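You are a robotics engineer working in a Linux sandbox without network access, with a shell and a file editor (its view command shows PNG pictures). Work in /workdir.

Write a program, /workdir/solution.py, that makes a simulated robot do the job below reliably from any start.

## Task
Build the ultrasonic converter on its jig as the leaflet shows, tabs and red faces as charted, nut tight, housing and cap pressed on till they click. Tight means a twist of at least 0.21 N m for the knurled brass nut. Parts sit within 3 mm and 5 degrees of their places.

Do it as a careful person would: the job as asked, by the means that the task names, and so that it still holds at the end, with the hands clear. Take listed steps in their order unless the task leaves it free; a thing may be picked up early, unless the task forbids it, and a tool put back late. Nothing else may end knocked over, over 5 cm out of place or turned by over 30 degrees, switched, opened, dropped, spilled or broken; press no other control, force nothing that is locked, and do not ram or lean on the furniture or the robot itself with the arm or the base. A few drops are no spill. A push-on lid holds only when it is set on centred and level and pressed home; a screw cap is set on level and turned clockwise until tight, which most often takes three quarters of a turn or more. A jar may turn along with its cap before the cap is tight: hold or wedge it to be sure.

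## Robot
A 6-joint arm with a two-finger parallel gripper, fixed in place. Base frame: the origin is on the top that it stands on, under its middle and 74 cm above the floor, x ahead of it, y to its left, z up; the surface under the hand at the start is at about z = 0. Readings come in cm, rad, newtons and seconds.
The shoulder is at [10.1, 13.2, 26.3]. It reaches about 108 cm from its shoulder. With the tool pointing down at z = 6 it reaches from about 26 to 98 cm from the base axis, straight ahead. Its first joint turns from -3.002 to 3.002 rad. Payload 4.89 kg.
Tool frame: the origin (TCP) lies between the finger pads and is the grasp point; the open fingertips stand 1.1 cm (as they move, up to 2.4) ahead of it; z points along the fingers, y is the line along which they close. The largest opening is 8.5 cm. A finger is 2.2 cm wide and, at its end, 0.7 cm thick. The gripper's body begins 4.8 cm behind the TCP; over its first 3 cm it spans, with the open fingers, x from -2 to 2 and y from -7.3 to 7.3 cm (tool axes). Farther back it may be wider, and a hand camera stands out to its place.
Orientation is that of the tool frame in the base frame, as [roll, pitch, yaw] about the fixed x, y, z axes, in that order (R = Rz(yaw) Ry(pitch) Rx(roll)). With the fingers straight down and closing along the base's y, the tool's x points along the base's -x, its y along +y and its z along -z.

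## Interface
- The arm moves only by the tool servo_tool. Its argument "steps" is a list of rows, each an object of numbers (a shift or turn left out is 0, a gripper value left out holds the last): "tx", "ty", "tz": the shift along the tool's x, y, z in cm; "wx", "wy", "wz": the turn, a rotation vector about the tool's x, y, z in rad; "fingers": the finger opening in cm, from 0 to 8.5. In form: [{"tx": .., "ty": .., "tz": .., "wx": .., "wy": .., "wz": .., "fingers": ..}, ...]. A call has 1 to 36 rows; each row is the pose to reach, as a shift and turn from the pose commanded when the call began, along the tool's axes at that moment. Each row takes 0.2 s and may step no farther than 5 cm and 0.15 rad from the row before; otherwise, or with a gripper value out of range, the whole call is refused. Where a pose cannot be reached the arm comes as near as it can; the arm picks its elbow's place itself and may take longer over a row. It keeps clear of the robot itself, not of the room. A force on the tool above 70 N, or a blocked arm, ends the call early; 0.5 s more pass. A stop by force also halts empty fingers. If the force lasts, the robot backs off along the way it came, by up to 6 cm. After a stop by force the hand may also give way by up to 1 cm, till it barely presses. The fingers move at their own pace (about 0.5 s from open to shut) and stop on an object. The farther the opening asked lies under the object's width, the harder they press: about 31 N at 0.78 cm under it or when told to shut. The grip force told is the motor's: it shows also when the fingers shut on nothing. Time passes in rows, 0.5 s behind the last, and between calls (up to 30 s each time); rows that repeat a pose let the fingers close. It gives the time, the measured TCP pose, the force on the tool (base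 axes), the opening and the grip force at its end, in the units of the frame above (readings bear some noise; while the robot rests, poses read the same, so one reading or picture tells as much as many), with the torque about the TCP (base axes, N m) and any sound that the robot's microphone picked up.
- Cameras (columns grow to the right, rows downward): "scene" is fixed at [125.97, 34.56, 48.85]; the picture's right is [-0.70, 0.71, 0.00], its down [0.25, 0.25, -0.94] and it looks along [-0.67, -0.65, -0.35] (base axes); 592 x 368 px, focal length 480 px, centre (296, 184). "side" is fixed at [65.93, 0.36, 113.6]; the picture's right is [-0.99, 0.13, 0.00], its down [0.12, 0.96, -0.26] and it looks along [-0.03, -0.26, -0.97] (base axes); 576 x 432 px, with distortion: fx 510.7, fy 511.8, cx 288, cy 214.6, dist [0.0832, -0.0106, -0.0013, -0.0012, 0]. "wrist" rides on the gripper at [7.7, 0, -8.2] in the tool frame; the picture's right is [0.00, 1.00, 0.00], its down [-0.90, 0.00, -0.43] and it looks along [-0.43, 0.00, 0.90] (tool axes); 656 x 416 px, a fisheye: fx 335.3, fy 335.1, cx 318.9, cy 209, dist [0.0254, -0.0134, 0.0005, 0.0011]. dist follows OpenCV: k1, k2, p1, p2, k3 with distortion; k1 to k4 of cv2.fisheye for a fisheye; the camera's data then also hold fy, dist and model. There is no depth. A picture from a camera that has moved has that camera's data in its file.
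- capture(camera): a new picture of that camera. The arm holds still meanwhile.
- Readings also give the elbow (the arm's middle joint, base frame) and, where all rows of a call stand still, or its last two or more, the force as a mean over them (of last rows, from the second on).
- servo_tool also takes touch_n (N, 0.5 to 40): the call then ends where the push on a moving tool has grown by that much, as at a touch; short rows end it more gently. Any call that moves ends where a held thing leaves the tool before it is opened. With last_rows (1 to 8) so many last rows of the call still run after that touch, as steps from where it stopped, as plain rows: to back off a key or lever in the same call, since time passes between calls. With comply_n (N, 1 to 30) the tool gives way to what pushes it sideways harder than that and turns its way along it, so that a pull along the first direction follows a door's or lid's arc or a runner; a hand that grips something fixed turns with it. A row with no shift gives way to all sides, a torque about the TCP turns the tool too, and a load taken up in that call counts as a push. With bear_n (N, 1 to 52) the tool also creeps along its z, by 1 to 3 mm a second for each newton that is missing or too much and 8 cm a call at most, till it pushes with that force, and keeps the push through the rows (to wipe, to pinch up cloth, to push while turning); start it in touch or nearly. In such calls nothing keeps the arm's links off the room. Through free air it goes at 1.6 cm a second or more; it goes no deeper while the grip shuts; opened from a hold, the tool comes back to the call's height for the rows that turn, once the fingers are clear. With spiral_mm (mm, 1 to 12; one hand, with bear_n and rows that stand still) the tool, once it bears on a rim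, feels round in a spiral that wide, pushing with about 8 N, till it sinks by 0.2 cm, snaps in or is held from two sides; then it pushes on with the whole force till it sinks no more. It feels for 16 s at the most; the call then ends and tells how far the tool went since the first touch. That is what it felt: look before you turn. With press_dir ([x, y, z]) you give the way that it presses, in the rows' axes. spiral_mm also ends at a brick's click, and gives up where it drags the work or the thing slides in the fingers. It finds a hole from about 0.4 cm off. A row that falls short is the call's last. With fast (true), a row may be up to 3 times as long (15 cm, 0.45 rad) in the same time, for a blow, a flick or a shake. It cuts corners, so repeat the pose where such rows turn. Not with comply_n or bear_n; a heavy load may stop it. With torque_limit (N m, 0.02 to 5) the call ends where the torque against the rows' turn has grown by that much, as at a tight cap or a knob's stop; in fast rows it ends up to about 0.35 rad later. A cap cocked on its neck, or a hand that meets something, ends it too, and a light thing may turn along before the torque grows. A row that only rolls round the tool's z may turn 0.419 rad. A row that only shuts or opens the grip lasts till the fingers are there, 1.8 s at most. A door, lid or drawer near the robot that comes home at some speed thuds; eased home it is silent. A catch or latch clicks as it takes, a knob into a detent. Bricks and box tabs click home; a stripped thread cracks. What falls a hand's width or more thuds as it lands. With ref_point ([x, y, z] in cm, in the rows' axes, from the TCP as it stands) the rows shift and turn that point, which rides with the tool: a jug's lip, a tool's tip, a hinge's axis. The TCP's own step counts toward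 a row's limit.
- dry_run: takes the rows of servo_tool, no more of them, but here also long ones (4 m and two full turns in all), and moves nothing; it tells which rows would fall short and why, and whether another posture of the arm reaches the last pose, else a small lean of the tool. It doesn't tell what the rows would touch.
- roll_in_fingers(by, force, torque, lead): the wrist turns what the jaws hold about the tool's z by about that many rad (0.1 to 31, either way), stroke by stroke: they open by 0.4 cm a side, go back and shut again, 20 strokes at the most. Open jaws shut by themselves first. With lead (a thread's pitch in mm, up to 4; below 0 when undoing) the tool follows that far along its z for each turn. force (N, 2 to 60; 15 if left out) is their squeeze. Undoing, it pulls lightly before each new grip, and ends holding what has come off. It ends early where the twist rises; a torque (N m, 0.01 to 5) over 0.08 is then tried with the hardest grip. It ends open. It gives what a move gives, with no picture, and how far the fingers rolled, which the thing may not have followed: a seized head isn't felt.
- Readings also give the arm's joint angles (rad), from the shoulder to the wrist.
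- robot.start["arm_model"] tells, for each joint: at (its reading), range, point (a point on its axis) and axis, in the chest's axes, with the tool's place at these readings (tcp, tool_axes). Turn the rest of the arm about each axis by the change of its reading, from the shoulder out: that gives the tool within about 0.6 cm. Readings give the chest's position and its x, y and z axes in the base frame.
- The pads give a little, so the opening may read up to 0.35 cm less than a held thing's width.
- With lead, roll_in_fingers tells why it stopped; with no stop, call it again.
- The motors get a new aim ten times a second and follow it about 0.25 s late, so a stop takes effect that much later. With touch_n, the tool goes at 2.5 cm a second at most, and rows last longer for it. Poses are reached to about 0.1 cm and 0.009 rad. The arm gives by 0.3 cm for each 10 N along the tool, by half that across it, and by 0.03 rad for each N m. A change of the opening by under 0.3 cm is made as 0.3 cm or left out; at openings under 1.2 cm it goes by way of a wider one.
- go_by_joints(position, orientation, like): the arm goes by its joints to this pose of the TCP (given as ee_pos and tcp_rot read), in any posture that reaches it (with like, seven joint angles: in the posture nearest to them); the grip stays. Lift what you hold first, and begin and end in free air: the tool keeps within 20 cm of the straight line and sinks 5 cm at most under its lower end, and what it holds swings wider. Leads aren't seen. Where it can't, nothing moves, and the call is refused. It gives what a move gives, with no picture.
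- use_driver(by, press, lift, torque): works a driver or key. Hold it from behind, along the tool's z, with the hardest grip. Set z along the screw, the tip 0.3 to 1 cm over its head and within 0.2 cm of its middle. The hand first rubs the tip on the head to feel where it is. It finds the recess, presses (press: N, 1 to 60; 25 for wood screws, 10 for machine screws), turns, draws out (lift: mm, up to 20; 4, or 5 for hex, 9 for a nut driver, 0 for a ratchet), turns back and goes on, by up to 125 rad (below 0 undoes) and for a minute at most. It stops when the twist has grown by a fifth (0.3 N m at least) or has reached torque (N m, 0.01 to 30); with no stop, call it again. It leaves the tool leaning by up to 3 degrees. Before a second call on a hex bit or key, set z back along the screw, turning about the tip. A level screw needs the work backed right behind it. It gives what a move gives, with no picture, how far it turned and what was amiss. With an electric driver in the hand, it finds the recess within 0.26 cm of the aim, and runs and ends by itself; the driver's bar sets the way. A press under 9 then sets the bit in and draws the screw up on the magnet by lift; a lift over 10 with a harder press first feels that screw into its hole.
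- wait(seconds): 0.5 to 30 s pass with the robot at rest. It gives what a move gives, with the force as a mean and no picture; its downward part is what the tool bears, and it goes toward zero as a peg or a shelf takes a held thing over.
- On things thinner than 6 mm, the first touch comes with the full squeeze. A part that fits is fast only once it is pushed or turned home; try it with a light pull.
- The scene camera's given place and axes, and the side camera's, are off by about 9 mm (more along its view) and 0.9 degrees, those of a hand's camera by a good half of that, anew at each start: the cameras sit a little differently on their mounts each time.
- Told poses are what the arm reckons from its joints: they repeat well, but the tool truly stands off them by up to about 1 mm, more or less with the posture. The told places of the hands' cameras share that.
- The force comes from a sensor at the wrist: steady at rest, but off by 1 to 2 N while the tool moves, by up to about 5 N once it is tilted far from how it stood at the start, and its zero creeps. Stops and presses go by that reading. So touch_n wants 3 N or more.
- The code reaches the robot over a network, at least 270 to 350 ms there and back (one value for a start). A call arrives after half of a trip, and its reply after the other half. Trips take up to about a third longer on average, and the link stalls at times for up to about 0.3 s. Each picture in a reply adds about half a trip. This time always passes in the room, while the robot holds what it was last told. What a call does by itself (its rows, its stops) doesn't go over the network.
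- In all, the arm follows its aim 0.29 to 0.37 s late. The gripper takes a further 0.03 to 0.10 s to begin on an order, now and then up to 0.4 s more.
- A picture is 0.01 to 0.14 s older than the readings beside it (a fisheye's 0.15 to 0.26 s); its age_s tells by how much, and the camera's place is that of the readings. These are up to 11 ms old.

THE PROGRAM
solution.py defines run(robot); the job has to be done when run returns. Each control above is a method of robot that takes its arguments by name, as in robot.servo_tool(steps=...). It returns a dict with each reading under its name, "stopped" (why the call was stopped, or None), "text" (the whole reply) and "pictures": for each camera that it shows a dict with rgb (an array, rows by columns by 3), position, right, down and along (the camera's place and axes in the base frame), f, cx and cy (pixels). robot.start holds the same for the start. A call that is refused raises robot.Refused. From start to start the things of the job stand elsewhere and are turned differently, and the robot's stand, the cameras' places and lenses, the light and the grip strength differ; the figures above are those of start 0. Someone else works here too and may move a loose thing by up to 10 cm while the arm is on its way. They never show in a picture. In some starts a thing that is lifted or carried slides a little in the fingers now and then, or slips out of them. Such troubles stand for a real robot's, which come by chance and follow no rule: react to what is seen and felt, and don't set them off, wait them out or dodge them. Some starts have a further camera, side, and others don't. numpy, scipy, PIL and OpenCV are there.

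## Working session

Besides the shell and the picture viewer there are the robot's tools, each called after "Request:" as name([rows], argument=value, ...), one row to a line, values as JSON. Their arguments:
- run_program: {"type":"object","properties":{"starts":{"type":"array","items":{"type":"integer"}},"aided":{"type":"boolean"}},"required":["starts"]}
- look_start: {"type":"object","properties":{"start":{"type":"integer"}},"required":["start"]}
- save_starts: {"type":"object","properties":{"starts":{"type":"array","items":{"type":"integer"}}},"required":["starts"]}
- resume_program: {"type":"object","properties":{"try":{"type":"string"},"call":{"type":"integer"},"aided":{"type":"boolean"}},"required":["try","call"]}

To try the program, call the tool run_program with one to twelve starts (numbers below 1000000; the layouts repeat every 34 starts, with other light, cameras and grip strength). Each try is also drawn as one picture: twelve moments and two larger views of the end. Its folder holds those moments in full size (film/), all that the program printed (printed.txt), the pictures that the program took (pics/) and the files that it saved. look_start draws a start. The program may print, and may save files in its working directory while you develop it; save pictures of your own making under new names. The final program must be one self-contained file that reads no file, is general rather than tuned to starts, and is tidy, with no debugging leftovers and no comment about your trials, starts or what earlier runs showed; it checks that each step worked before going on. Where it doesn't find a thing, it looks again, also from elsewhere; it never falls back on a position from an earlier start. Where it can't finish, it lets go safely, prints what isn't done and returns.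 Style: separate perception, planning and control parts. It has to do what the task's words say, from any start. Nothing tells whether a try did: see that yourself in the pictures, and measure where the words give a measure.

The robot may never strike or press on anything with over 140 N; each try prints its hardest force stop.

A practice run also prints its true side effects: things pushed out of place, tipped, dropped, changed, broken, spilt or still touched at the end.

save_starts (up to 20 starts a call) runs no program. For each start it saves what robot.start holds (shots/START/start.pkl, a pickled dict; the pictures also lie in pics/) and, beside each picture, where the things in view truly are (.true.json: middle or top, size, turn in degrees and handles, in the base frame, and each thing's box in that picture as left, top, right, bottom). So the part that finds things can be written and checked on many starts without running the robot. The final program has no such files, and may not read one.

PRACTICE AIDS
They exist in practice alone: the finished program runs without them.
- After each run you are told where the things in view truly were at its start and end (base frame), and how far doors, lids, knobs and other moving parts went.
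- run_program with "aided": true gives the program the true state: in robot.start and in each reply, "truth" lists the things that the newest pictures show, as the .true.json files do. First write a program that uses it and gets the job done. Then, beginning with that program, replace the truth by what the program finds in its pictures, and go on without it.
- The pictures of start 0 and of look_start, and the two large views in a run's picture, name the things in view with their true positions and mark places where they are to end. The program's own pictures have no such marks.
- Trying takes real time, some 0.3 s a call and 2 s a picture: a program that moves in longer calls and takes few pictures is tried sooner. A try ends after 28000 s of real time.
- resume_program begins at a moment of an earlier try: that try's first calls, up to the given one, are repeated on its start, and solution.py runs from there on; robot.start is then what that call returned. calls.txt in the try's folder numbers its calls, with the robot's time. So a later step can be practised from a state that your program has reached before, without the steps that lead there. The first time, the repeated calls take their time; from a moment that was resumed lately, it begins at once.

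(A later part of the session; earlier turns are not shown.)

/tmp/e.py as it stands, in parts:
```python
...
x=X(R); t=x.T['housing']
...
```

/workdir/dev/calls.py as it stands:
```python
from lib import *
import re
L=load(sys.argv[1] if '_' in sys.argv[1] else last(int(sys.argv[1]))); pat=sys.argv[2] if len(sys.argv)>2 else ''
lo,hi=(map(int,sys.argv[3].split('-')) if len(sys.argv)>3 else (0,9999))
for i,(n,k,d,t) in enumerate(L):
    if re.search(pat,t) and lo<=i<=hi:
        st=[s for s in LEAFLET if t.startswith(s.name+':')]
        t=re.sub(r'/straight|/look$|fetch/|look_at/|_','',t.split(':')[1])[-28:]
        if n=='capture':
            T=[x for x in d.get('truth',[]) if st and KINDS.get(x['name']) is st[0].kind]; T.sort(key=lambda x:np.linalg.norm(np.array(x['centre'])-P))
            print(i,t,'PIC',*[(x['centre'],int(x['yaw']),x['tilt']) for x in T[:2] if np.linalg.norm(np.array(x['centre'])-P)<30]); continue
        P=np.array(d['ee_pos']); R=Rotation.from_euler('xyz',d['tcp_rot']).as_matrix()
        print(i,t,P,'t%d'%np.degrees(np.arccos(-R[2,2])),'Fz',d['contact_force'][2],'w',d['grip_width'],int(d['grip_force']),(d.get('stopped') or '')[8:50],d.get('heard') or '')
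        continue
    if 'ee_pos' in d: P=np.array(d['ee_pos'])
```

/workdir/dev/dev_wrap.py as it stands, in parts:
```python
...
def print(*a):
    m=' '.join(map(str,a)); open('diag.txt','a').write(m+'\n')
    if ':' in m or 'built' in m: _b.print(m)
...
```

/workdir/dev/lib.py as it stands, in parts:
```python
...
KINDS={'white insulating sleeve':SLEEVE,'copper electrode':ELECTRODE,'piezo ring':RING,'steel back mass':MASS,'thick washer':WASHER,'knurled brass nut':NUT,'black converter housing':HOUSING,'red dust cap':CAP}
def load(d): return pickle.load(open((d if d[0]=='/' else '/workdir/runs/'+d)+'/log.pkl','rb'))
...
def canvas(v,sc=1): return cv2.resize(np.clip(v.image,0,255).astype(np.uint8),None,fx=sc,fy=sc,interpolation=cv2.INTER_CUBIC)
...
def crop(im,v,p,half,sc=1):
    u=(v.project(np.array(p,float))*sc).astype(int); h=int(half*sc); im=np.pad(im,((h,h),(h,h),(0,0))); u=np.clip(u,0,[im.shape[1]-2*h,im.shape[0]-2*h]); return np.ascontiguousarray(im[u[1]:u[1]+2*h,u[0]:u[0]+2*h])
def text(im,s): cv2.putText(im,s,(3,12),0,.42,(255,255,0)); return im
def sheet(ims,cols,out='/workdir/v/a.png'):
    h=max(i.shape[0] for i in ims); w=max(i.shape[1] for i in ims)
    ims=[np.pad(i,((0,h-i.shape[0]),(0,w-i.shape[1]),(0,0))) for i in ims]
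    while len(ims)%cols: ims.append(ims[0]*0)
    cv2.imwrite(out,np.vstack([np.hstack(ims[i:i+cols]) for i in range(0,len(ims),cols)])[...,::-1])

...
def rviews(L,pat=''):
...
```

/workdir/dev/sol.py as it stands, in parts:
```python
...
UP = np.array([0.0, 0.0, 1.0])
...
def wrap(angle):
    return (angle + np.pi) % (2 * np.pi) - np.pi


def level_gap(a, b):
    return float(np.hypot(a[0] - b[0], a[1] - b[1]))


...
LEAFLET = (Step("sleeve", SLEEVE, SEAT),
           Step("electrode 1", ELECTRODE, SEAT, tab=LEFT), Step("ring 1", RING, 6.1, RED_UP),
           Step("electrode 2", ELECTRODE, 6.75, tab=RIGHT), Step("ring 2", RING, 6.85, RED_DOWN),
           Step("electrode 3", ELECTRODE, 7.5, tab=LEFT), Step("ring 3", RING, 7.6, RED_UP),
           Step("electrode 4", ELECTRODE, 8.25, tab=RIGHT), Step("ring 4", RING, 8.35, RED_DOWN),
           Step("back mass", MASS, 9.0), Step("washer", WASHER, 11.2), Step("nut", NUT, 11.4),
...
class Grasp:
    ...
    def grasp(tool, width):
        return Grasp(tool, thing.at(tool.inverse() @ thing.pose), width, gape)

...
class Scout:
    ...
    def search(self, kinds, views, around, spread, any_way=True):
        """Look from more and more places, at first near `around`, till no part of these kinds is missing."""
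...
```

Request:
run_program(starts=[13,14,15,17,18,20,22,23,24,26,30,33], aided=true)

```text
start 13: the program ran to its end; ended at 978 s after 370 calls; force stops 0; side effects: none; picture: runs/017_start13/film.png
truly, at the start (base frame, cm): white insulating sleeve middle [31.0, -29.7, 3.5], turned -95.0 degrees; copper electrode middle [27.2, -60.9, 2.6], turned 73.0 degrees; piezo ring middle [26.1, -17.2, 2.3], turned -95.0 degrees; copper electrode middle [33.1, -61.9, 2.6], turned -83.0 degrees; piezo ring middle [32.0, -17.7, 2.3], turned -95.0 degrees; copper electrode middle [26.2, -70.4, 2.6], turned 100.0 degrees; piezo ring middle [31.5, -23.7, 2.3], turned -95.0 degrees; copper electrode middle [32.2, -71.4, 2.6], turned -103.0 degrees; piezo ring middle [25.5, -23.1, 2.3], turned -95.0 degrees; steel back mass middle [8.3, -43.4, 1.1], turned 10.0 degrees; thick washer middle [25.0, -29.1, 2.1], turned -95.0 degrees; knurled brass nut middle [17.4, -45.1, 0.6], turned 110.0 degrees; black converter housing middle [11.2, -55.8, 2.9], turned 114.0 degrees; red dust cap middle [42.1, -67.4, 0.8], turned 141.0 degrees; electrode board middle [29.7, -66.2, 1.2], turned -95.0 degrees
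truly, at the end (base frame, cm): white insulating sleeve middle [27.5, -43.9, 7.5], turned -120.0 degrees; copper electrode middle [27.5, -43.7, 8.1], turned 91.0 degrees; piezo ring middle [27.5, -43.9, 7.9], turned -141.0 degrees; copper electrode middle [27.4, -44.2, 8.8], turned -92.0 degrees; piezo ring middle [27.5, -43.9, 7.2], turned -141.0 degrees; copper electrode middle [27.5, -43.7, 6.6], turned 89.0 degrees; piezo ring middle [27.5, -43.9, 6.4], turned -141.0 degrees; copper electrode middle [27.5, -44.2, 7.3], turned -92.0 degrees; piezo ring middle [27.4, -43.9, 8.7], turned -113.0 degrees; steel back mass middle [27.5, -44.0, 10.1], turned -66.0 degrees; thick washer middle [27.5, -44.0, 11.3], turned -114.0 degrees; knurled brass nut middle [27.5, -44.0, 12.0], turned 94.0 degrees; black converter housing middle [27.5, -44.0, 10.0], turned -31.0 degrees; red dust cap middle [27.5, -44.0, 14.8], turned 118.0 degrees; ring board middle [28.5, -23.4, 1.2], turned -95.0 degrees; electrode board middle [29.7, -66.2, 1.2], turned -95.0 degrees
The converter is built.

start 14: the program ran to its end; ended at 994 s after 391 calls; force stops 0; side effects: none; picture: runs/017_start14/film.png
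truly, at the start (base frame, cm): white insulating sleeve middle [31.8, -32.5, 3.5], turned -90.0 degrees; copper electrode middle [29.7, -64.7, 2.6], turned 78.0 degrees; piezo ring middle [25.8, -20.5, 2.3], turned -90.0 degrees; copper electrode middle [35.7, -65.2, 2.6], turned -78.0 degrees; piezo ring middle [31.8, -20.5, 2.3], turned -90.0 degrees; copper electrode middle [29.7, -74.3, 2.6], turned 105.0 degrees; piezo ring middle [31.8, -26.5, 2.3], turned -90.0 degrees; copper electrode middle [35.7, -74.8, 2.6], turned -98.0 degrees; piezo ring middle [25.8, -26.5, 2.3], turned -90.0 degrees; steel back mass middle [42.8, -30.7, 1.1], turned 12.0 degrees; thick washer middle [25.8, -32.5, 2.1], turned -90.0 degrees; knurled brass nut middle [12.5, -33.7, 0.6], turned -175.0 degrees; black converter housing middle [12.6, -70.4, 2.9], turned 115.0 degrees; red dust cap middle [38.9, -57.4, 0.8], turned 53.0 degrees; leaflet middle [57.1, -26.3, 13.3], turned -91.0 degrees; ring board middle [28.8, -26.5, 1.2], turned -90.0 degrees
truly, at the end (base frame, cm): white insulating sleeve middle [27.5, -49.0, 7.5], turned -107.0 degrees; copper electrode middle [27.5, -48.8, 6.6], turned 90.0 degrees; piezo ring middle [27.5, -49.0, 7.9], turned -118.0 degrees; copper electrode middle [27.5, -49.2, 8.8], turned -92.0 degrees; piezo ring middle [27.4, -49.0, 7.2], turned -135.0 degrees; copper electrode middle [27.5, -49.3, 7.3], turned -92.0 degrees; piezo ring middle [27.5, -49.0, 6.4], turned -135.0 degrees; copper electrode middle [27.5, -48.8, 8.1], turned 92.0 degrees; piezo ring middle [27.5, -49.0, 8.7], turned -107.0 degrees; steel back mass middle [27.5, -49.0, 10.1], turned -17.0 degrees; thick washer middle [27.4, -49.0, 11.3], turned -113.0 degrees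; knurled brass nut middle [27.5, -49.0, 12.0], turned 174.0 degrees; black converter housing middle [27.5, -49.0, 10.0], turned -170.0 degrees; red dust cap middle [27.5, -49.0, 14.8], turned 23.0 degrees; ring board middle [28.8, -26.5, 1.2], turned -90.0 degrees; electrode board middle [32.7, -69.8, 1.2], turned -90.0 degrees
housing: it slipped out of the fingers
The converter is built.

start 15: the program ran to its end; ended at 980 s after 360 calls; force stops 0; side effects: none; picture: runs/017_start15/film.png
truly, at the start (base frame, cm): white insulating sleeve middle [70.1, -27.1, 3.5], turned 163.0 degrees; copper electrode middle [32.4, -17.4, 2.6], turned -4.0 degrees; piezo ring middle [83.3, -24.8, 2.3], turned 163.0 degrees; copper electrode middle [32.8, -23.4, 2.6], turned -160.0 degrees; piezo ring middle [81.6, -30.6, 2.3], turned 163.0 degrees; copper electrode middle [22.9, -18.7, 2.6], turned 23.0 degrees; piezo ring middle [75.8, -28.8, 2.3], turned 163.0 degrees; copper electrode middle [23.3, -24.7, 2.6], turned -180.0 degrees; piezo ring middle [77.6, -23.1, 2.3], turned 163.0 degrees; steel back mass middle [92.6, -19.4, 1.1], turned 84.0 degrees; thick washer middle [71.8, -21.3, 2.1], turned 163.0 degrees; knurled brass nut middle [50.6, -15.5, 0.6], turned -30.0 degrees; black converter housing middle [38.4, -42.0, 2.9], turned -12.0 degrees; red dust cap middle [8.2, -26.9, 0.8], turned 83.0 degrees; electrode board middle [27.8, -21.0, 1.2], turned -172.0 degrees
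truly, at the end (base frame, cm): white insulating sleeve middle [51.0, -27.5, 7.5], turned -173.0 degrees; copper electrode middle [50.8, -27.5, 8.8], turned 176.0 degrees; piezo ring middle [50.9, -27.5, 6.4], turned -138.0 degrees; copper electrode middle [51.2, -27.5, 8.1], turned -2.0 degrees; piezo ring middle [50.9, -27.5, 8.6], turned -161.0 degrees; copper electrode middle [50.8, -27.5, 7.3], turned 179.0 degrees; piezo ring middle [51.0, -27.5, 7.9], turned -159.0 degrees; copper electrode middle [51.2, -27.5, 6.6], turned -1.0 degrees; piezo ring middle [50.9, -27.5, 7.2], turned -138.0 degrees; steel back mass middle [51.0, -27.5, 10.1], turned 97.0 degrees; thick washer middle [51.0, -27.5, 11.3], turned -159.0 degrees; knurled brass nut middle [51.0, -27.5, 12.0], turned -44.0 degrees; black converter housing middle [51.0, -27.5, 10.0], turned 0.0 degrees; red dust cap middle [51.0, -27.5, 14.8], turned 113.0 degrees; electrode board middle [27.8, -21.0, 1.2], turned -172.0 degrees; ring board middle [76.7, -26.0, 1.2], turned 163.0 degrees
The converter is built.

start 17: the program ran to its end; ended at 979 s after 376 calls; force stops 0; side effects: none; picture: runs/017_start17/film.png
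truly, at the start (base frame, cm): white insulating sleeve middle [30.6, -25.1, 3.5], turned -80.0 degrees; copper electrode middle [30.0, -64.5, 2.6], turned 58.0 degrees; piezo ring middle [22.6, -14.3, 2.3], turned -80.0 degrees; copper electrode middle [35.5, -67.0, 2.6], turned -98.0 degrees; piezo ring middle [28.5, -13.3, 2.3], turned -80.0 degrees; copper electrode middle [26.6, -73.5, 2.6], turned 85.0 degrees; piezo ring middle [29.5, -19.2, 2.3], turned -80.0 degrees; copper electrode middle [32.1, -76.0, 2.6], turned -118.0 degrees; piezo ring middle [23.6, -20.2, 2.3], turned -80.0 degrees; steel back mass middle [39.2, -1.7, 1.1], turned 28.0 degrees; thick washer middle [24.7, -26.2, 2.1], turned -80.0 degrees; knurled brass nut middle [16.2, -5.5, 0.6], turned -58.0 degrees; black converter housing middle [15.3, -52.8, 2.9], turned -100.0 degrees; red dust cap middle [37.9, -43.7, 0.8], turned -146.0 degrees; electrode board middle [31.0, -70.2, 1.2], turned -110.0 degrees; stack chart middle [56.7, -68.3, 13.3], turned -98.0 degrees
truly, at the end (base frame, cm): white insulating sleeve middle [27.5, -43.9, 7.5], turned -90.0 degrees; copper electrode middle [27.5, -44.2, 7.3], turned -90.0 degrees; piezo ring middle [27.5, -44.0, 6.4], turned -123.0 degrees; copper electrode middle [27.5, -43.7, 8.1], turned 90.0 degrees; piezo ring middle [27.5, -44.0, 7.2], turned -111.0 degrees; copper electrode middle [27.5, -43.7, 6.6], turned 89.0 degrees; piezo ring middle [27.5, -43.9, 7.9], turned -140.0 degrees; copper electrode middle [27.5, -44.2, 8.8], turned -90.0 degrees; piezo ring middle [27.5, -44.0, 8.7], turned -113.0 degrees; steel back mass middle [27.5, -43.9, 10.1], turned -32.0 degrees; thick washer middle [27.5, -44.0, 11.3], turned -96.0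 degrees; knurled brass nut middle [27.5, -44.0, 12.0], turned 150.0 degrees; black converter housing middle [27.5, -44.0, 10.0], turned 88.0 degrees; red dust cap middle [27.5, -44.0, 14.8], turned -175.0 degrees; ring board middle [26.6, -19.7, 1.2], turned -80.0 degrees; electrode board middle [31.0, -70.2, 1.2], turned -110.0 degrees
electrode 2: it slipped out of the fingers
The converter is built.

start 18: the program ran to its end; ended at 1020 s after 427 calls; force stops 0; side effects: none; picture: runs/017_start18/film.png
truly, at the start (base frame, cm): white insulating sleeve middle [66.4, -29.6, 3.5], turned 172.0 degrees; copper electrode middle [34.7, -14.2, 2.6], turned 1.0 degrees; piezo ring middle [79.2, -25.4, 2.3], turned 172.0 degrees; copper electrode middle [35.5, -20.1, 2.6], turned -155.0 degrees; piezo ring middle [78.3, -31.3, 2.3], turned 172.0 degrees; copper electrode middle [25.3, -16.1, 2.6], turned 28.0 degrees; piezo ring middle [72.4, -30.5, 2.3], turned 172.0 degrees; copper electrode middle [26.1, -22.1, 2.6], turned -175.0 degrees; piezo ring middle [73.2, -24.5, 2.3], turned 172.0 degrees; steel back mass middle [88.4, -33.7, 1.1], turned -104.0 degrees; thick washer middle [67.3, -23.7, 2.1], turned 172.0 degrees; knurled brass nut middle [66.9, -39.2, 0.6], turned -124.0 degrees; black converter housing middle [12.1, -32.6, 2.9], turned -38.0 degrees; red dust cap middle [17.2, -14.4, 0.8], turned 86.0 degrees; stack chart middle [26.6, -55.9, 13.3], turned -169.0 degrees
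truly, at the end (base frame, cm): white insulating sleeve middle [51.0, -27.5, 7.5], turned -149.0 degrees; copper electrode middle [51.2, -27.4, 8.1], turned 1.0 degrees; piezo ring middle [50.9, -27.5, 6.4], turned -128.0 degrees; copper electrode middle [50.8, -27.5, 8.8], turned 179.0 degrees; piezo ring middle [50.9, -27.4, 8.7], turned -158.0 degrees; copper electrode middle [50.7, -27.5, 7.3], turned -179.0 degrees; piezo ring middle [50.9, -27.5, 7.9], turned -158.0 degrees; copper electrode middle [51.3, -27.5, 6.6], turned 1.0 degrees; piezo ring middle [50.9, -27.4, 7.2], turned -143.0 degrees; steel back mass middle [51.0, -27.5, 10.1], turned -74.0 degrees; thick washer middle [51.1, -27.5, 11.3], turned -161.0 degrees; knurled brass nut middle [51.1, -27.5, 12.0], turned -160.0 degrees; black converter housing middle [51.0, -27.5, 10.0], turned 79.0 degrees; red dust cap middle [51.0, -27.5, 14.8], turned 112.0 degrees; electrode board middle [30.4, -18.1, 1.2], turned -167.0 degrees; ring board middle [72.8, -27.5, 1.2], turned 172.0 degrees
nut: it slipped out of the fingers
housing: it slipped out of the fingers
The converter is built.

start 20: the program ran to its end; ended at 986 s after 374 calls; force stops 0; side effects: none; picture: runs/017_start20/film.png
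truly, at the start (base frame, cm): white insulating sleeve middle [37.7, -27.2, 3.5], turned -106.0 degrees; copper electrode middle [24.8, -58.2, 2.6], turned 48.0 degrees; piezo ring middle [35.3, -14.0, 2.3], turned -106.0 degrees; copper electrode middle [29.8, -61.6, 2.6], turned -108.0 degrees; piezo ring middle [41.1, -15.7, 2.3], turned -106.0 degrees; copper electrode middle [20.0, -66.5, 2.6], turned 75.0 degrees; piezo ring middle [39.4, -21.4, 2.3], turned -106.0 degrees; copper electrode middle [25.0, -69.9, 2.6], turned -128.0 degrees; piezo ring middle [33.6, -19.8, 2.3], turned -106.0 degrees; steel back mass middle [38.9, 1.5, 1.1], turned 86.0 degrees; thick washer middle [32.0, -25.5, 2.1], turned -106.0 degrees; knurled brass nut middle [25.6, -1.8, 0.6], turned 156.0 degrees; black converter housing middle [33.9, -82.3, 2.9], turned 8.0 degrees; red dust cap middle [15.2, -81.6, 0.8], turned -179.0 degrees; leaflet middle [60.4, -15.0, 13.3], turned -91.0 degrees; ring board middle [36.5, -20.6, 1.2], turned -106.0 degrees
truly, at the end (base frame, cm): white insulating sleeve middle [27.5, -38.9, 7.5], turned -148.0 degrees; copper electrode middle [27.6, -39.2, 8.8], turned -89.0 degrees; piezo ring middle [27.5, -38.9, 6.4], turned -136.0 degrees; copper electrode middle [27.5, -38.7, 6.6], turned 91.0 degrees; piezo ring middle [27.5, -38.9, 7.2], turned -136.0 degrees; copper electrode middle [27.5, -39.2, 7.3], turned -91.0 degrees; piezo ring middle [27.5, -38.9, 7.9], turned -158.0 degrees; copper electrode middle [27.5, -38.7, 8.1], turned 92.0 degrees; piezo ring middle [27.6, -38.9, 8.7], turned -138.0 degrees; steel back mass middle [27.5, -39.0, 10.1], turned 14.0 degrees; thick washer middle [27.5, -39.0, 11.3], turned -136.0 degrees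; knurled brass nut middle [27.5, -39.0, 12.0], turned 41.0 degrees; black converter housing middle [27.5, -39.0, 10.0], turned -91.0 degrees; red dust cap middle [27.5, -39.0, 14.8], turned -180.0 degrees; ring board middle [36.5, -20.6, 1.2], turned -106.0 degrees; electrode board middle [24.9, -64.0, 1.2], turned -120.0 degrees
The converter is built.

start 22: the program ran to its end; ended at 987 s after 360 calls; force stops 0; side effects: none; picture: runs/017_start22/film.png
truly, at the start (base frame, cm): white insulating sleeve middle [72.0, 25.5, 3.5], turned -147.0 degrees; copper electrode middle [40.0, 12.8, 2.6], turned 23.0 degrees; piezo ring middle [78.8, 37.0, 2.3], turned -147.0 degrees; copper electrode middle [43.0, 7.6, 2.6], turned -133.0 degrees; piezo ring middle [82.1, 32.0, 2.3], turned -147.0 degrees; copper electrode middle [32.0, 7.5, 2.6], turned 50.0 degrees; piezo ring middle [77.0, 28.7, 2.3], turned -147.0 degrees; copper electrode middle [35.1, 2.2, 2.6], turned -153.0 degrees; piezo ring middle [73.8, 33.8, 2.3], turned -147.0 degrees; steel back mass middle [70.2, 14.5, 1.1], turned -135.0 degrees; thick washer middle [68.7, 30.5, 2.1], turned -147.0 degrees; knurled brass nut middle [94.8, 41.2, 0.6], turned -60.0 degrees; black converter housing middle [35.0, -19.6, 2.9], turned -105.0 degrees; red dust cap middle [43.3, -8.2, 0.8], turned -147.0 degrees; electrode board middle [37.5, 7.5, 1.2], turned -145.0 degrees; stack chart middle [63.3, -21.0, 13.3], turned -135.0 degrees
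truly, at the end (base frame, cm): white insulating sleeve middle [55.5, 16.6, 7.5], turned -105.0 degrees; copper electrode middle [55.6, 16.8, 8.1], turned 43.0 degrees; piezo ring middle [55.5, 16.6, 6.4], turned -87.0 degrees; copper electrode middle [55.3, 16.5, 8.8], turned -137.0 degrees; piezo ring middle [55.5, 16.5, 8.7], turned -113.0 degrees; copper electrode middle [55.3, 16.4, 7.3], turned -133.0 degrees; piezo ring middle [55.4, 16.6, 7.9], turned -113.0 degrees; copper electrode middle [55.6, 16.8, 6.6], turned 47.0 degrees; piezo ring middle [55.4, 16.6, 7.2], turned -87.0 degrees; steel back mass middle [55.5, 16.6, 10.1], turned -107.0 degrees; thick washer middle [55.5, 16.6, 11.3], turned -114.0 degrees; knurled brass nut middle [55.5, 16.6, 12.0], turned 73.0 degrees; black converter housing middle [55.5, 16.6, 10.0], turned 43.0 degrees; red dust cap middle [55.5, 16.6, 14.8], turned -68.0 degrees; electrode board middle [37.5, 7.5, 1.2], turned -145.0 degrees; ring board middle [75.4, 31.3, 1.2], turned -147.0 degrees
The converter is built.

start 23: the program ran to its end; ended at 1205 s after 470 calls; force stops 0; side effects: none; picture: runs/017_start23/film.png
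truly, at the start (base frame, cm): white insulating sleeve middle [18.1, -41.0, 3.5], turned -121.0 degrees; copper electrode middle [27.1, -71.7, 2.6], turned 72.0 degrees; piezo ring middle [19.1, -27.6, 2.3], turned -121.0 degrees; copper electrode middle [33.0, -72.8, 2.6], turned -84.0 degrees; piezo ring middle [24.3, -30.7, 2.3], turned -121.0 degrees; copper electrode middle [25.9, -81.2, 2.6], turned 99.0 degrees; piezo ring middle [21.2, -35.9, 2.3], turned -121.0 degrees; copper electrode middle [31.9, -82.4, 2.6], turned -104.0 degrees; piezo ring middle [16.1, -32.8, 2.3], turned -121.0 degrees; steel back mass middle [36.7, -24.1, 1.1], turned 159.0 degrees; thick washer middle [13.0, -38.0, 2.1], turned -121.0 degrees; knurled brass nut middle [43.0, -52.0, 0.6], turned 157.0 degrees; black converter housing middle [32.9, -95.4, 2.9], turned 105.0 degrees; red dust cap middle [6.6, -78.3, 0.8], turned 47.0 degrees
truly, at the end (base frame, cm): white insulating sleeve middle [27.5, -54.0, 7.5], turned -121.0 degrees; copper electrode middle [27.6, -54.3, 7.3], turned -88.0 degrees; piezo ring middle [27.5, -54.0, 6.4], turned -136.0 degrees; copper electrode middle [27.6, -53.7, 8.1], turned 87.0 degrees; piezo ring middle [27.6, -54.0, 7.2], turned -141.0 degrees; copper electrode middle [27.5, -54.2, 8.8], turned -88.0 degrees; piezo ring middle [27.6, -53.9, 7.9], turned -142.0 degrees; copper electrode middle [27.5, -53.8, 6.6], turned 88.0 degrees; piezo ring middle [27.5, -53.9, 8.7], turned -91.0 degrees; steel back mass middle [27.5, -54.0, 10.1], turned 129.0 degrees; thick washer middle [27.6, -54.0, 11.3], turned -115.0 degrees; knurled brass nut middle [27.5, -54.0, 12.0], turned 113.0 degrees; black converter housing middle [27.5, -54.0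, 10.0], turned -87.0 degrees; red dust cap middle [27.5, -54.0, 14.8], turned 47.0 degrees; ring board middle [18.6, -34.3, 1.2], turned -121.0 degrees; leaflet middle [56.6, -37.2, 13.3], turned -88.0 degrees
electrode 1: it slipped out of the fingers
electrode 4: it slipped out of the fingers
The converter is built.

start 24: the program ran to its end; ended at 631 s after 303 calls; force stops 0; side effects: none; picture: runs/017_start24/film.png
truly, at the start (base frame, cm): white insulating sleeve middle [18.7, -38.9, 3.5], turned -87.0 degrees; copper electrode middle [10.0, -69.9, 2.6], turned 88.0 degrees; piezo ring middle [12.2, -27.2, 2.3], turned -87.0 degrees; copper electrode middle [16.0, -69.4, 2.6], turned -68.0 degrees; piezo ring middle [18.2, -26.9, 2.3], turned -87.0 degrees; copper electrode middle [11.6, -79.4, 2.6], turned 115.0 degrees; piezo ring middle [18.4, -32.9, 2.3], turned -87.0 degrees; copper electrode middle [17.6, -78.8, 2.6], turned -88.0 degrees; piezo ring middle [12.5, -33.1, 2.3], turned -87.0 degrees; steel back mass middle [32.2, -21.0, 1.1], turned 7.0 degrees; thick washer middle [12.7, -39.1, 2.1], turned -87.0 degrees; knurled brass nut middle [31.1, -31.6, 0.6], turned -12.0 degrees; black converter housing middle [18.8, -91.8, 2.9], turned 5.0 degrees; red dust cap middle [38.4, -88.2, 0.8], turned -4.0 degrees; electrode board middle [13.8, -74.4, 1.2], turned -80.0 degrees
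truly, at the end (base frame, cm): white insulating sleeve middle [22.5, -54.0, 7.5], turned -88.0 degrees; copper electrode middle [22.5, -53.7, 6.6], turned 88.0 degrees; piezo ring middle [12.2, -27.2, 2.3], turned -87.0 degrees; copper electrode middle [22.4, -54.2, 7.3], turned -92.0 degrees; piezo ring middle [22.5, -53.9, 7.2], turned -157.0 degrees; copper electrode middle [11.6, -79.4, 2.6], turned 115.0 degrees; piezo ring middle [22.4, -53.9, 6.4], turned -42.0 degrees; copper electrode middle [31.5, -72.3, 0.6], turned -79.0 degrees; piezo ring middle [12.5, -33.1, 2.3], turned -87.0 degrees; steel back mass middle [32.2, -21.0, 1.1], turned 7.0 degrees; thick washer middle [12.7, -39.1, 2.1], turned -87.0 degrees; knurled brass nut middle [31.1, -31.6, 0.6], turned -12.0 degrees; black converter housing middle [18.8, -91.8, 2.9], turned 5.0 degrees; red dust cap middle [38.4, -88.2, 0.8], turned -4.0 degrees; stack chart middle [52.1, -82.8, 13.3], turned -86.0 degrees; electrode board middle [13.8, -74.4, 1.2], turned -80.0 degrees
Stopped at the electrode 3: it could not be taken. Not done: electrode 3, ring 3, electrode 4, ring 4, back mass, washer, nut, housing, cap.

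start 26: the program ran to its end; ended at 535 s after 218 calls; force stops 0; side effects: none; picture: runs/017_start26/film.png
truly, at the start (base frame, cm): white insulating sleeve middle [68.3, -27.2, 3.5], turned 178.0 degrees; copper electrode middle [34.5, -26.6, 2.6], turned -12.0 degrees; piezo ring middle [80.5, -21.6, 2.3], turned 178.0 degrees; copper electrode middle [34.1, -32.6, 2.6], turned -168.0 degrees; piezo ring middle [80.3, -27.6, 2.3], turned 178.0 degrees; copper electrode middle [24.9, -26.4, 2.6], turned 15.0 degrees; piezo ring middle [74.3, -27.4, 2.3], turned 178.0 degrees; copper electrode middle [24.5, -32.5, 2.6], turned 172.0 degrees; piezo ring middle [74.5, -21.4, 2.3], turned 178.0 degrees; steel back mass middle [72.3, -40.2, 1.1], turned -114.0 degrees; thick washer middle [68.5, -21.2, 2.1], turned 178.0 degrees; knurled brass nut middle [59.7, -35.8, 0.6], turned 171.0 degrees; black converter housing middle [34.4, -44.2, 2.9], turned -99.0 degrees; red dust cap middle [29.7, -16.0, 0.8], turned 14.0 degrees
truly, at the end (base frame, cm): white insulating sleeve middle [51.0, -27.5, 7.5], turned -170.0 degrees; copper electrode middle [40.2, -25.5, 1.3], turned 38.0 degrees; piezo ring middle [51.0, -27.5, 6.4], turned -137.0 degrees; copper electrode middle [51.3, -27.5, 6.6], turned 1.0 degrees; piezo ring middle [51.0, -27.5, 7.2], turned -158.0 degrees; copper electrode middle [50.8, -27.4, 7.3], turned 178.0 degrees; piezo ring middle [51.0, -27.5, 7.9], turned -137.0 degrees; copper electrode middle [51.3, -27.5, 8.1], turned 1.0 degrees; piezo ring middle [74.5, -21.4, 2.3], turned 178.0 degrees; steel back mass middle [72.3, -40.2, 1.1], turned -114.0 degrees; thick washer middle [68.5, -21.2, 2.1],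 turned 178.0 degrees; knurled brass nut middle [59.7, -35.8, 0.6], turned 171.0 degrees; black converter housing middle [34.4, -44.2, 2.9], turned -99.0 degrees; red dust cap middle [29.7, -16.0, 0.8], turned 14.0 degrees; electrode board middle [29.5, -29.5, 1.2], turned 180.0 degrees; stack chart middle [25.0, -57.8, 13.3], turned 173.0 degrees
electrode 4: it slipped out of the fingers
Stopped at the electrode 4: the hand can't get at it. Not done: electrode 4, ring 4, back mass, washer, nut, housing, cap.

start 30: the program ran to its end; ended at 1302 s after 532 calls; force stops 0; side effects: none; picture: runs/017_start30/film.png
truly, at the start (base frame, cm): white insulating sleeve middle [66.1, -25.8, 3.5], turned -164.0 degrees; copper electrode middle [36.0, -27.7, 2.6], turned -11.0 degrees; piezo ring middle [76.0, -16.7, 2.3], turned -164.0 degrees; copper electrode middle [35.7, -33.7, 2.6], turned -167.0 degrees; piezo ring middle [77.6, -22.5, 2.3], turned -164.0 degrees; copper electrode middle [26.4, -27.8, 2.6], turned 16.0 degrees; piezo ring middle [71.9, -24.1, 2.3], turned -164.0 degrees; copper electrode middle [26.1, -33.8, 2.6], turned 173.0 degrees; piezo ring middle [70.2, -18.4, 2.3], turned -164.0 degrees; steel back mass middle [87.2, -33.8, 1.1], turned -63.0 degrees; thick washer middle [64.4, -20.0, 2.1], turned -164.0 degrees; knurled brass nut middle [94.9, -28.8, 0.6], turned 124.0 degrees; black converter housing middle [11.7, -34.0, 2.9], turned -19.0 degrees; red dust cap middle [38.1, -10.3, 0.8], turned -146.0 degrees
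truly, at the end (base frame, cm): white insulating sleeve middle [51.0, -27.5, 7.5], turned -130.0 degrees; copper electrode middle [50.8, -27.4, 8.8], turned -180.0 degrees; piezo ring middle [51.0, -27.4, 6.4], turned -134.0 degrees; copper electrode middle [50.7, -27.5, 7.3], turned -179.0 degrees; piezo ring middle [51.0, -27.4, 7.2], turned -129.0 degrees; copper electrode middle [51.3, -27.5, 8.1], turned -1.0 degrees; piezo ring middle [51.0, -27.4, 7.9], turned -134.0 degrees; copper electrode middle [51.2, -27.4, 6.6], turned -2.0 degrees; piezo ring middle [51.1, -27.5, 8.7], turned -134.0 degrees; steel back mass middle [51.0, -27.6, 10.1], turned -34.0 degrees; thick washer middle [51.0, -27.6, 11.3], turned -135.0 degrees; knurled brass nut middle [51.0, -27.5, 12.0], turned -127.0 degrees; black converter housing middle [60.7, -23.8, 3.6], turned 32.0 degrees; red dust cap middle [38.1, -10.3, 0.8], turned -146.0 degrees; electrode board middle [31.1, -30.7, 1.2], turned -179.0 degrees; stack chart middle [29.1, -60.9, 13.3], turned -179.0 degrees
nut: it does not go on the bolt
nut: it does not go on the bolt
housing: it slipped out of the fingers
housing: it slipped out of the fingers
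Stopped at the housing: it was not found. Not done: housing, cap.

start 33: the program ran to its end; ended at 1158 s after 439 calls; force stops 0; side effects: none; picture: runs/017_start33/film.png
truly, at the start (base frame, cm): white insulating sleeve middle [24.0, -34.9, 3.5], turned -86.0 degrees; copper electrode middle [21.5, -68.8, 2.6], turned 64.0 degrees; piezo ring middle [17.3, -23.3, 2.3], turned -86.0 degrees; copper electrode middle [27.2, -70.7, 2.6], turned -92.0 degrees; piezo ring middle [23.3, -22.9, 2.3], turned -86.0 degrees; copper electrode middle [19.0, -78.0, 2.6], turned 91.0 degrees; piezo ring middle [23.6, -28.9, 2.3], turned -86.0 degrees; copper electrode middle [24.7, -80.0, 2.6], turned -112.0 degrees; piezo ring middle [17.7, -29.3, 2.3], turned -86.0 degrees; steel back mass middle [37.3, -38.2, 1.1], turned -140.0 degrees; thick washer middle [18.0, -35.3, 2.1], turned -86.0 degrees; knurled brass nut middle [33.3, -12.7, 0.6], turned -79.0 degrees; black converter housing middle [31.2, -95.7, 2.9], turned 19.0 degrees; red dust cap middle [17.9, -95.8, 0.8], turned 115.0 degrees
truly, at the end (base frame, cm): white insulating sleeve middle [22.5, -49.0, 7.5], turned -89.0 degrees; copper electrode middle [22.5, -48.8, 6.6], turned 89.0 degrees; piezo ring middle [22.5, -49.0, 6.4], turned -131.0 degrees; copper electrode middle [22.4, -49.2, 8.8], turned -90.0 degrees; piezo ring middle [22.5, -49.0, 7.2], turned -104.0 degrees; copper electrode middle [22.5, -49.3, 7.3], turned -89.0 degrees; piezo ring middle [22.4, -49.0, 7.9], turned -42.0 degrees; copper electrode middle [22.5, -48.7, 8.1], turned 88.0 degrees; piezo ring middle [22.4, -49.0, 8.7], turned -68.0 degrees; steel back mass middle [22.5, -49.0, 10.1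], turned -169.0 degrees; thick washer middle [22.5, -48.9, 11.3], turned -87.0 degrees; knurled brass nut middle [22.5, -49.0, 12.0], turned -141.0 degrees; black converter housing middle [22.5, -49.0, 10.0], turned -98.0 degrees; red dust cap middle [22.5, -49.0, 14.8], turned -93.0 degrees; ring board middle [20.7, -29.1, 1.2], turned -86.0 degrees; electrode board middle [23.1, -74.4, 1.2], turned -104.0 degrees
The converter is built.
```

```bash
cd /workdir/dev; python calls.py 24 '^electrode 3' | cut -c1-150 | head -42; echo; python calls.py 26 '^electrode 4' | cut -c1-150 | head -24
```

```text
135 bring/travel [ 17.8  -81.22  11.63] t0 Fz 0.0 w 2.49 0  
136 bring/isthere PIC ([17.6, -78.8, 2.6], -88, 0) ([11.6, -79.4, 2.6], 115, 0)
137 bring/take/reachin [ 17.83 -81.17   7.22] t0 Fz 0.6 w 2.49 0  
138 bring/take/reachin [ 17.77 -81.14   4.62] t0 Fz 0.3 w 2.49 0  
139 bring/take/fingers [ 17.76 -81.16   4.63] t0 Fz 0.5 w 0.99 21  
140 bring/take PIC ([17.6, -78.8, 2.6], -87, 0) ([11.6, -79.4, 2.6], 115, 0)
141 bring/take [ 17.79 -81.17  11.69] t0 Fz -0.4 w 0.99 20  
142 bring/park/travel [ 32.   -74.57   5.66] t0 Fz -0.4 w 0.99 21  
143 bring/park/checkload PIC ([31.5, -72.3, 3.6], -79, 0) ([11.6, -79.4, 2.6], 115, 0)
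144 bring/park [ 31.87 -74.56   3.47] t1 Fz 0.5 w 0.99 20  
145 bring/park/lower/shift [ 31.86 -74.6    2.64] t1 Fz 1.2 w 0.99 20 in row 14: the force on the tool changed b 
146 bring/park/lower/shift [ 31.84 -74.6    2.75] t1 Fz 0.5 w 0.99 21  
147 ing/park/lower/letgo/fingers [ 31.84 -74.6    2.75] t1 Fz 0.6 w 2.52 0  
148 bring/park/lower [ 31.82 -74.46   9.77] t1 Fz -0.2 w 2.52 0  
149 bring/travel [ 31.97 -74.67   9.63] t0 Fz -0.4 w 2.52 0  
150 bring/isthere PIC ([31.6, -72.4, 0.6], -82, 0) ([11.6, -79.4, 2.6], 115, 0)
151 bring/take/reachin [ 31.97 -74.68   5.2 ] t0 Fz 0.4 w 2.52 0  
152 bring/take/reachin [ 31.97 -74.71   2.63] t0 Fz 0.8 w 2.52 0  
153 bring/take/fingers [ 31.88 -74.79   2.65] t0 Fz 0.9 w 0.99 21  
154 bring/take PIC ([31.5, -72.4, 0.6], -82, 0) ([11.6, -79.4, 2.6], 115, 0)
155 bring/take [ 31.96 -74.66   9.67] t0 Fz -0.9 w 0.99 20  
156 bring/park/travel [ 32.06 -74.68   5.72] t0 Fz 0.5 w 0.99 20  
157 bring/park/checkload PIC ([31.6, -72.3, 3.7], -80, 0) ([11.6, -79.4, 2.6], 115, 0)
158 bring/park [ 31.84 -74.63   3.45] t0 Fz 0.2 w 0.99 21  
159 bring/park/lower/shift [ 31.8  -74.73   2.66] t0 Fz 1.2 w 0.99 21 in row 14: the force on the tool changed b 
160 bring/park/lower/shift [ 31.83 -74.74   2.73] t0 Fz 0.4 w 0.99 20  
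161 ing/park/lower/letgo/fingers [ 31.83 -74.74   2.73] t0 Fz 0.3 w 2.52 0  
162 bring/park/lower [ 31.8  -74.77   9.76] t0 Fz -0.1 w 2.52 0  
163 bring/travel [ 32.04 -74.7    9.62] t0 Fz 0.0 w 2.52 0  
164 bring/isthere PIC ([31.5, -72.3, 0.6], -82, 0) ([11.6, -79.4, 2.6], 115, 0)
165 bring/take/reachin [ 31.86 -74.65   5.24] t0 Fz 0.3 w 2.52 0  
166 bring/take/reachin [ 31.85 -74.67   2.65] t0 Fz 0.8 w 2.52 0  
167 bring/take/fingers [ 31.85 -74.67   2.65] t0 Fz 0.7 w 0.99 21  
168 bring/take PIC ([31.5, -72.3, 0.6], -82, 0) ([11.6, -79.4, 2.6], 115, 0)
169 bring/take [ 31.83 -74.66   9.67] t0 Fz 0.0 w 0.99 21  
170 bring/park/travel [ 31.98 -74.63   5.59] t0 Fz 0.1 w 0.99 20  
171 bring/park/checkload PIC ([31.5, -72.3, 3.6], -80, 0) ([11.6, -79.4, 2.6], 115, 0)
172 bring/park [ 31.95 -74.65   3.47] t0 Fz 0.8 w 0.99 21  
173 bring/park/lower/shift [ 32.01 -74.63   2.62] t0 Fz 1.7 w 0.99 20 in row 15: the force on the tool changed b 
174 bring/park/lower/shift [ 32.01 -74.63   2.71] t0 Fz 0.2 w 0.99 21  
175 ing/park/lower/letgo/fingers [ 32.01 -74.64   2.71] t0 Fz 0.4 w 2.52 0  
176 bring/park/lower [ 31.99 -74.66   9.71] t0 Fz 0.1 w 2.52 0  

186 bring/travel [ 36.89 -27.11  11.67] t0 Fz 0.4 w 2.49 0  
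187 bring/isthere PIC ([34.5, -26.6, 2.6], -12, 0) ([50.8, -27.4, 7.3], 178, 0)
188 bring/take/reachin [ 36.88 -27.07   7.2 ] t0 Fz 0.1 w 2.49 0  
189 bring/take/reachin [ 36.81 -27.15   4.64] t0 Fz 0.6 w 2.49 0  
190 bring/take/fingers [ 36.82 -27.16   4.65] t0 Fz 0.7 w 0.99 18  
191 bring/take PIC ([34.5, -26.6, 2.6], -15, 1) ([50.8, -27.4, 7.3], 178, 0)
192 bring/take [ 36.87 -27.07  11.62] t0 Fz 0.3 w 0.35 0 in row 8: the held thing left the tool; th 
193 notedrop/letgo/fingers [ 36.88 -27.09  11.64] t0 Fz 0.5 w 2.49 0  
194 bring/stock/search/travel [ 32.57 -25.31  24.15] t0 Fz -0.3 w 8.53 0  
195 bring/stock/search/look PIC ([40.2, -25.5, 1.3], 38, 21) ([51.3, -27.5, 8.1], 1, 0)
196 rch/takestock/examine/travel [ 42.14 -25.72  12.92] t0 Fz 0.6 w 8.53 0  
197 earch/takestock/examine/look PIC ([50.8, -27.4, 7.3], 178, 0) ([51.3, -27.5, 8.1], 1, 0)
198 rch/takestock/examine/travel [ 40.05 -26.53  13.07] t14 Fz 0.0 w 8.53 0  
199 earch/takestock/examine/look PIC ([40.2, -25.5, 1.3], 38, 21) ([50.8, -27.4, 7.3], 178, 0)
200 rch/takestock/examine/travel [ 39.1  -25.77  13.02] t14 Fz 1.0 w 8.53 0  
201 earch/takestock/examine/look PIC ([40.2, -25.5, 1.3], 38, 21) ([50.8, -27.4, 7.3], 178, 0)
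202 bring/stock/search/travel [ 38.45 -25.48  24.24] t0 Fz 0.1 w 8.53 0  
203 bring/stock/search/look PIC ([51.3, -27.5, 8.1], 1, 0) ([50.8, -27.4, 7.3], 178, 0)
204 rch/takestock/examine/travel [ 42.13 -25.86  12.92] t0 Fz 1.3 w 8.53 0  
205 earch/takestock/examine/look PIC ([50.8, -27.4, 7.3], 178, 0) ([51.3, -27.5, 8.1], 1, 0)
206 rch/takestock/examine/travel [ 39.97 -26.51  13.05] t14 Fz 1.0 w 8.53 0  
207 earch/takestock/examine/look PIC ([40.2, -25.5, 1.3], 38, 21) ([50.8, -27.4, 7.3], 178, 0)
208 rch/takestock/examine/travel [ 39.1  -25.77  13.12] t13 Fz 0.5 w 8.53 0  
209 earch/takestock/examine/look PIC ([40.2, -25.5, 1.3], 38, 21) ([50.8, -27.4, 7.3], 178, 0)
```

```bash
cd /workdir/dev; cat > e6.py <<'EOF'
from lib import *
import re
for run in sys.argv[1:]:
    L=load(run)
    for i,(n,k,d,t) in enumerate(L):
        if 'left the tool' in (d.get('stopped') or ''):
            K=[s for s in LEAFLET if t.startswith(s.name+':')][0].kind
            row=int(re.search(r'row (\d+)',d['stopped']).group(1)); P=np.array(d['ee_pos'])
            def near(rng):
                for j in rng:
                    T=[x for x in L[j][2].get('truth',[]) if KINDS.get(x['name']) is K] if L[j][0]=='capture' else []
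                    T.sort(key=lambda x:level_gap(x['centre'],P))
                    if T: return j,T[0]['centre'],T[0]['yaw'],T[0]['tilt']
            print(run[4:],i,t.split(':')[0],t.split('/')[-1],'row',row,'of',len(k['steps']),P,'w',L[i-1][2].get('grip_width',L[i-2][2].get('grip_width')),d['grip_width'],d.get('heard'),'before',near(range(i-1,0,-1)),'after',near(range(i+1,len(L))))
EOF
python e6.py $(cd ../runs; ls -d 016* 017*)
```

```text
start12 277 back mass travel row 13 of 22 [ 74.14 -36.38  16.8 ] w 3.75 3.32 thud before (275, [94.4, -36.3, 1.1], -23.0, 0) after (280, [77.4, -38.9, 1.1], 75.0, 0)
start2 236 ring 4 _take row 7 of 7 [ 33.49 -22.38  11.26] w 3.74 3.33 None before (235, [33.4, -22.5, 2.3], -96.0, 179) after (239, [33.5, -22.5, 2.3], -94.0, 180)
start2 353 housing travel row 21 of 21 [ 16.36 -71.22   6.71] w 5.67 4.79 None before (351, [30.4, -89.0, 2.9], 69.0, 90) after (356, [18.8, -73.5, 2.8], 45.0, 90)
start9 53 electrode 1 _take row 7 of 7 [ 35.39 -83.34  10.96] w 3.69 3.15 None before (52, [35.3, -83.4, 2.7], 144.0, 3) after (56, [35.4, -82.0, 2.5], 143.0, 25)
start14 312 housing travel row 22 of 24 [ 12.35 -61.07  12.78] w 5.68 4.62 None before (310, [12.7, -70.5, 2.9], -154.0, 90) after (315, [19.2, -70.2, 2.9], 46.0, 90)
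start17 100 electrode 2 _take row 7 of 7 [ 30.8  -78.    11.74] w 0.99 0.53 None before (99, [32.1, -76.0, 2.6], -120.0, 1) after (103, [30.0, -79.3, 1.8], -101.0, 0)
start18 276 nut travel row 9 of 9 [ 50.96 -27.56  18.09] w 2.73 2.25 thud before (274, [66.9, -39.2, 0.6], -123.0, 0) after (279, [55.5, -34.6, 1.4], -149.0, 90)
start18 350 housing _take row 7 of 7 [ 15.18 -35.05   9.47] w 5.67 4.85 None before (349, [12.1, -32.6, 2.9], 52.0, 90) after (353, [7.5, -34.6, 2.9], -127.0, 90)
start23 54 electrode 1 _take row 8 of 8 [ 25.53 -79.    11.72] w 1.01 0.51 None before (53, [25.9, -81.2, 2.6], 100.0, 1) after (57, [24.9, -75.8, 1.8], 98.0, 0)
start23 284 electrode 4 _take row 8 of 8 [ 12.06 -54.46   9.73] w 1.01 0.51 None before (283, [12.5, -56.7, 0.6], 100.0, 0) after (287, [12.8, -57.2, 0.6], 98.0, 0)
start26 192 electrode 4 _take row 8 of 8 [ 36.87 -27.07  11.62] w 0.99 0.35 None before (191, [34.5, -26.6, 2.6], -15.0, 1) after (195, [40.2, -25.5, 1.3], 38.0, 21)
start30 406 housing travel row 7 of 22 [ 28.26 -34.52  13.57] w 5.68 4.8 None before (404, [11.7, -33.9, 2.9], -109.0, 90) after (409, [18.3, -35.9, 3.5], -103.0, 82)
start30 437 housing travel row 7 of 10 [ 52.91 -25.59  27.22] w 5.53 4.84 thud before (435, [63.2, -6.6, 5.2], -3.0, 0) after (440, [60.7, -23.8, 3.6], 32.0, 96)
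```

```bash
cd /workdir/dev; cat > e7.py <<'EOF'
from lib import *
# electrode yaw history: true yaw and estimated yaw at each picture
for run in sys.argv[1:]:
    L=load(run); V=rviews(L,'^electrode')
    out={}
    for v in V:
        T=[x for x in v.truth if x['name']=='copper electrode']
        tag=v.tag.split('/')[-2] if '/' in v.tag else ''
        if v.grasp is None or not T: continue
        h=v.hand@v.grasp.load.pose
        x=min(T,key=lambda x:np.linalg.norm(np.array(x['centre'])-h.p-0.55*UP))
        rel=np.degrees(wrap(2*(np.radians(x['yaw'])-v.hand.yaw))/2)
        est=np.degrees(wrap(2*(h.yaw-v.hand.yaw))/2)
        out.setdefault(v.tag.split(':')[0],[]).append('%s %.0f/%.0f(t%d)'%(tag[:6],rel,est,x['tilt']))
    print(run[4:],' | '.join(' '.join(o[:4]) for o in out.values()).replace('_take ','T').replace('check_ ','A').replace('_stack ','S'))
EOF
python e7.py $(cd ../runs; ls -d 017*); grep -h "^electrode . 0" ../runs/017*/diag.txt | awk '{print $NF}' | tr -d ']' | tr '\n' ' '
```

```text
start13 T-3/-0(t1) A-3/-0(t1) S-3/-2(t1) | T2/-0(t1) A2/-0(t1) A2/3(t1) S2/3(t0) | T-2/0(t1) A-2/0(t1) A-2/-3(t1) S-1/-2(t1) | T3/0(t1) A3/0(t1) A3/4(t1) S3/4(t0)
start14 T-2/0(t1) A-2/0(t1) S-2/-2(t1) | T-2/0(t1) A-2/0(t2) T1/-1(t1) A1/-1(t0) | T3/-0(t0) A3/-0(t1) S3/1(t1) | T3/0(t1) A4/0(t1) A3/5(t1) S4/5(t1)
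start15 T2/0(t1) A2/0(t0) S2/2(t0) | T-0/0(t0) A-0/0(t1) S0/0(t0) | T0/0(t0) A0/0(t0) S0/0(t1) | T-1/0(t0) A-1/0(t1) S-0/1(t0)
start17 T1/0(t0) A1/0(t0) S1/3(t0) | T-2/-0(t1) T3/0(t1) A3/0(t1) S3/3(t1) | T-3/0(t2) A-2/0(t2) S-2/-1(t1) | T-2/0(t1) A-3/0(t2) A-2/-3(t1) S-3/-2(t1)
start18 T1/-0(t1) A1/-0(t1) S1/-0(t0) | T-2/0(t1) A-2/-0(t1) A-2/-3(t1) S-2/-3(t1) | T-3/-0(t1) A-3/-0(t1) A-3/-4(t1) S-4/-4(t0) | T3/-0(t1) A3/-0(t1) A3/4(t1) S3/4(t1)
start20 T1/-0(t0) A1/-0(t0) S2/1(t10) | T-1/-0(t0) A-1/-0(t0) S-1/0(t0) | T1/0(t1) A1/0(t1) S1/-1(t1) | T1/-0(t1) A1/-0(t1) S1/-0(t1)
start22 T2/-0(t1) A2/-0(t1) A1/3(t0) S2/0(t0) | T-2/-0(t1) A-2/-0(t2) A-2/-3(t2) S-2/-4(t2) | T-2/-0(t0) A-1/-0(t0) S-1/1(t0) | T1/-0(t1) A1/-0(t1) S2/2(t1)
start23 T2/-0(t1) T-2/-0(t1) A-2/-0(t1) S-1/2(t1) | T-2/-0(t1) A-2/-0(t1) A-2/-4(t1) S-2/-4(t1) | T1/-0(t1) A1/-0(t1) T-0/-0(t0) A-0/-0(t0) | T2/-1(t0) A3/-0(t1) T1/0(t0) T1/0(t0)
start24 T-2/0(t1) A-1/0(t1) S-1/1(t1) | T-1/0(t1) A-0/0(t1) S-1/1(t0) | T1/0(t0) A1/0(t0) T-0/-0(t0) A-0/-0(t0)
start26 T2/0(t0) A1/0(t0) S2/1(t1) | T2/0(t0) A2/0(t0) S1/3(t0) | T4/-0(t1) A4/-0(t1) A4/3(t0) A4/6(t1) | T-3/-0(t1)
start30 T-1/-0(t0) A-1/-0(t2) S-1/0(t3) | T-3/-0(t1) A-2/-0(t1) A-3/-4(t1) S-3/-3(t0) | T1/-0(t1) A0/-0(t2) S1/2(t0) | T1/0(t0) A1/0(t0) S0/-0(t1)
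start33 T2/-0(t1) A2/-0(t1) S2/3(t1) | T1/-0(t1) A1/-0(t1) T0/-0(t0) A1/-0(t0) | T-1/0(t1) A-2/0(t1) S-1/3(t6) T1/0(t0) | T-2/0(t1) A-2/0(t1) S-2/-1(t1)
-0.67 36.01 -1.48 0.65 -1.73 0.26 47.41 -2.43 2.24 -2.03 0.35 0.44 29.89  -0.72 -0.99 34.26 1.21 24.53 -0.93 0.27 2.73 0.76 1.02 57.51 1.69 -1.16 0.97   1.63 0.97 144.98 1.84 1.73 59.61 -2.09  -3.49 -3.58 -3.46 -1.28 -53.98   -9.68 -9.78 -2.51 1.57 -1.91 -33.25 -2.03 112.43 1.16 -34.65 -2.35 0.85 -2.09 1.53 -1.19 0.56 -0.55 -59.13 0.86 -3.38 -3.39 -3.53 -1.94 -0.39 
```

```bash
cd /workdir/dev; cat ../runs/017_start13/diag.txt | head -12; cat > e8.py <<'EOF'
from lib import *
L=load('017_start13'); ims=[]
for v in rviews(L,'^electrode [12].*(inspect|check_load|_stack)'):
    p=v.bench.jig.out([0,0,7]) if 'check' not in v.tag else (v.hand@v.grasp.load.pose).p
    ims.append(text(crop(canvas(v,2),v,p,75,2),str(v.index)+v.tag[-18:]))
sheet(ims[:12],4)
EOF
python e8.py
```

```text
sleeve 0.67 [-0.01 -0.05  0.01] [ 0.07 -0.  ]
electrode 1 0.85 [ 0.1   0.06 -0.02] [ 0.06 -0.67]
ring 1 0.73 [-0.12 -0.02 -0.02] [ 0.1 -0. ]
electrode 2 0.55 [-0.05  0.01 -0.01] [ 0.03 36.01]
electrode 2 0.75 [-0.05  0.02 -0.02] [ 0.03 -1.48]
ring 2 0.68 [-0.12  0.04  0.  ] [0.11 0.  ]
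electrode 3 0.87 [-0.05  0.03 -0.01] [0.08 0.65]
ring 3 0.73 [-0.02  0.03 -0.01] [0.06 0.  ]
electrode 4 0.71 [-0.02 -0.06  0.  ] [ 0.08 -1.73]
ring 4 0.70 [-0.08  0.06 -0.01] [ 0.1 -0. ]
back mass 0.79 [ 0.   -0.06 -0.02] [ 0.05 -0.  ]
washer 0.90 [-0.   -0.03 -0.02] [0.04 0.  ]
```

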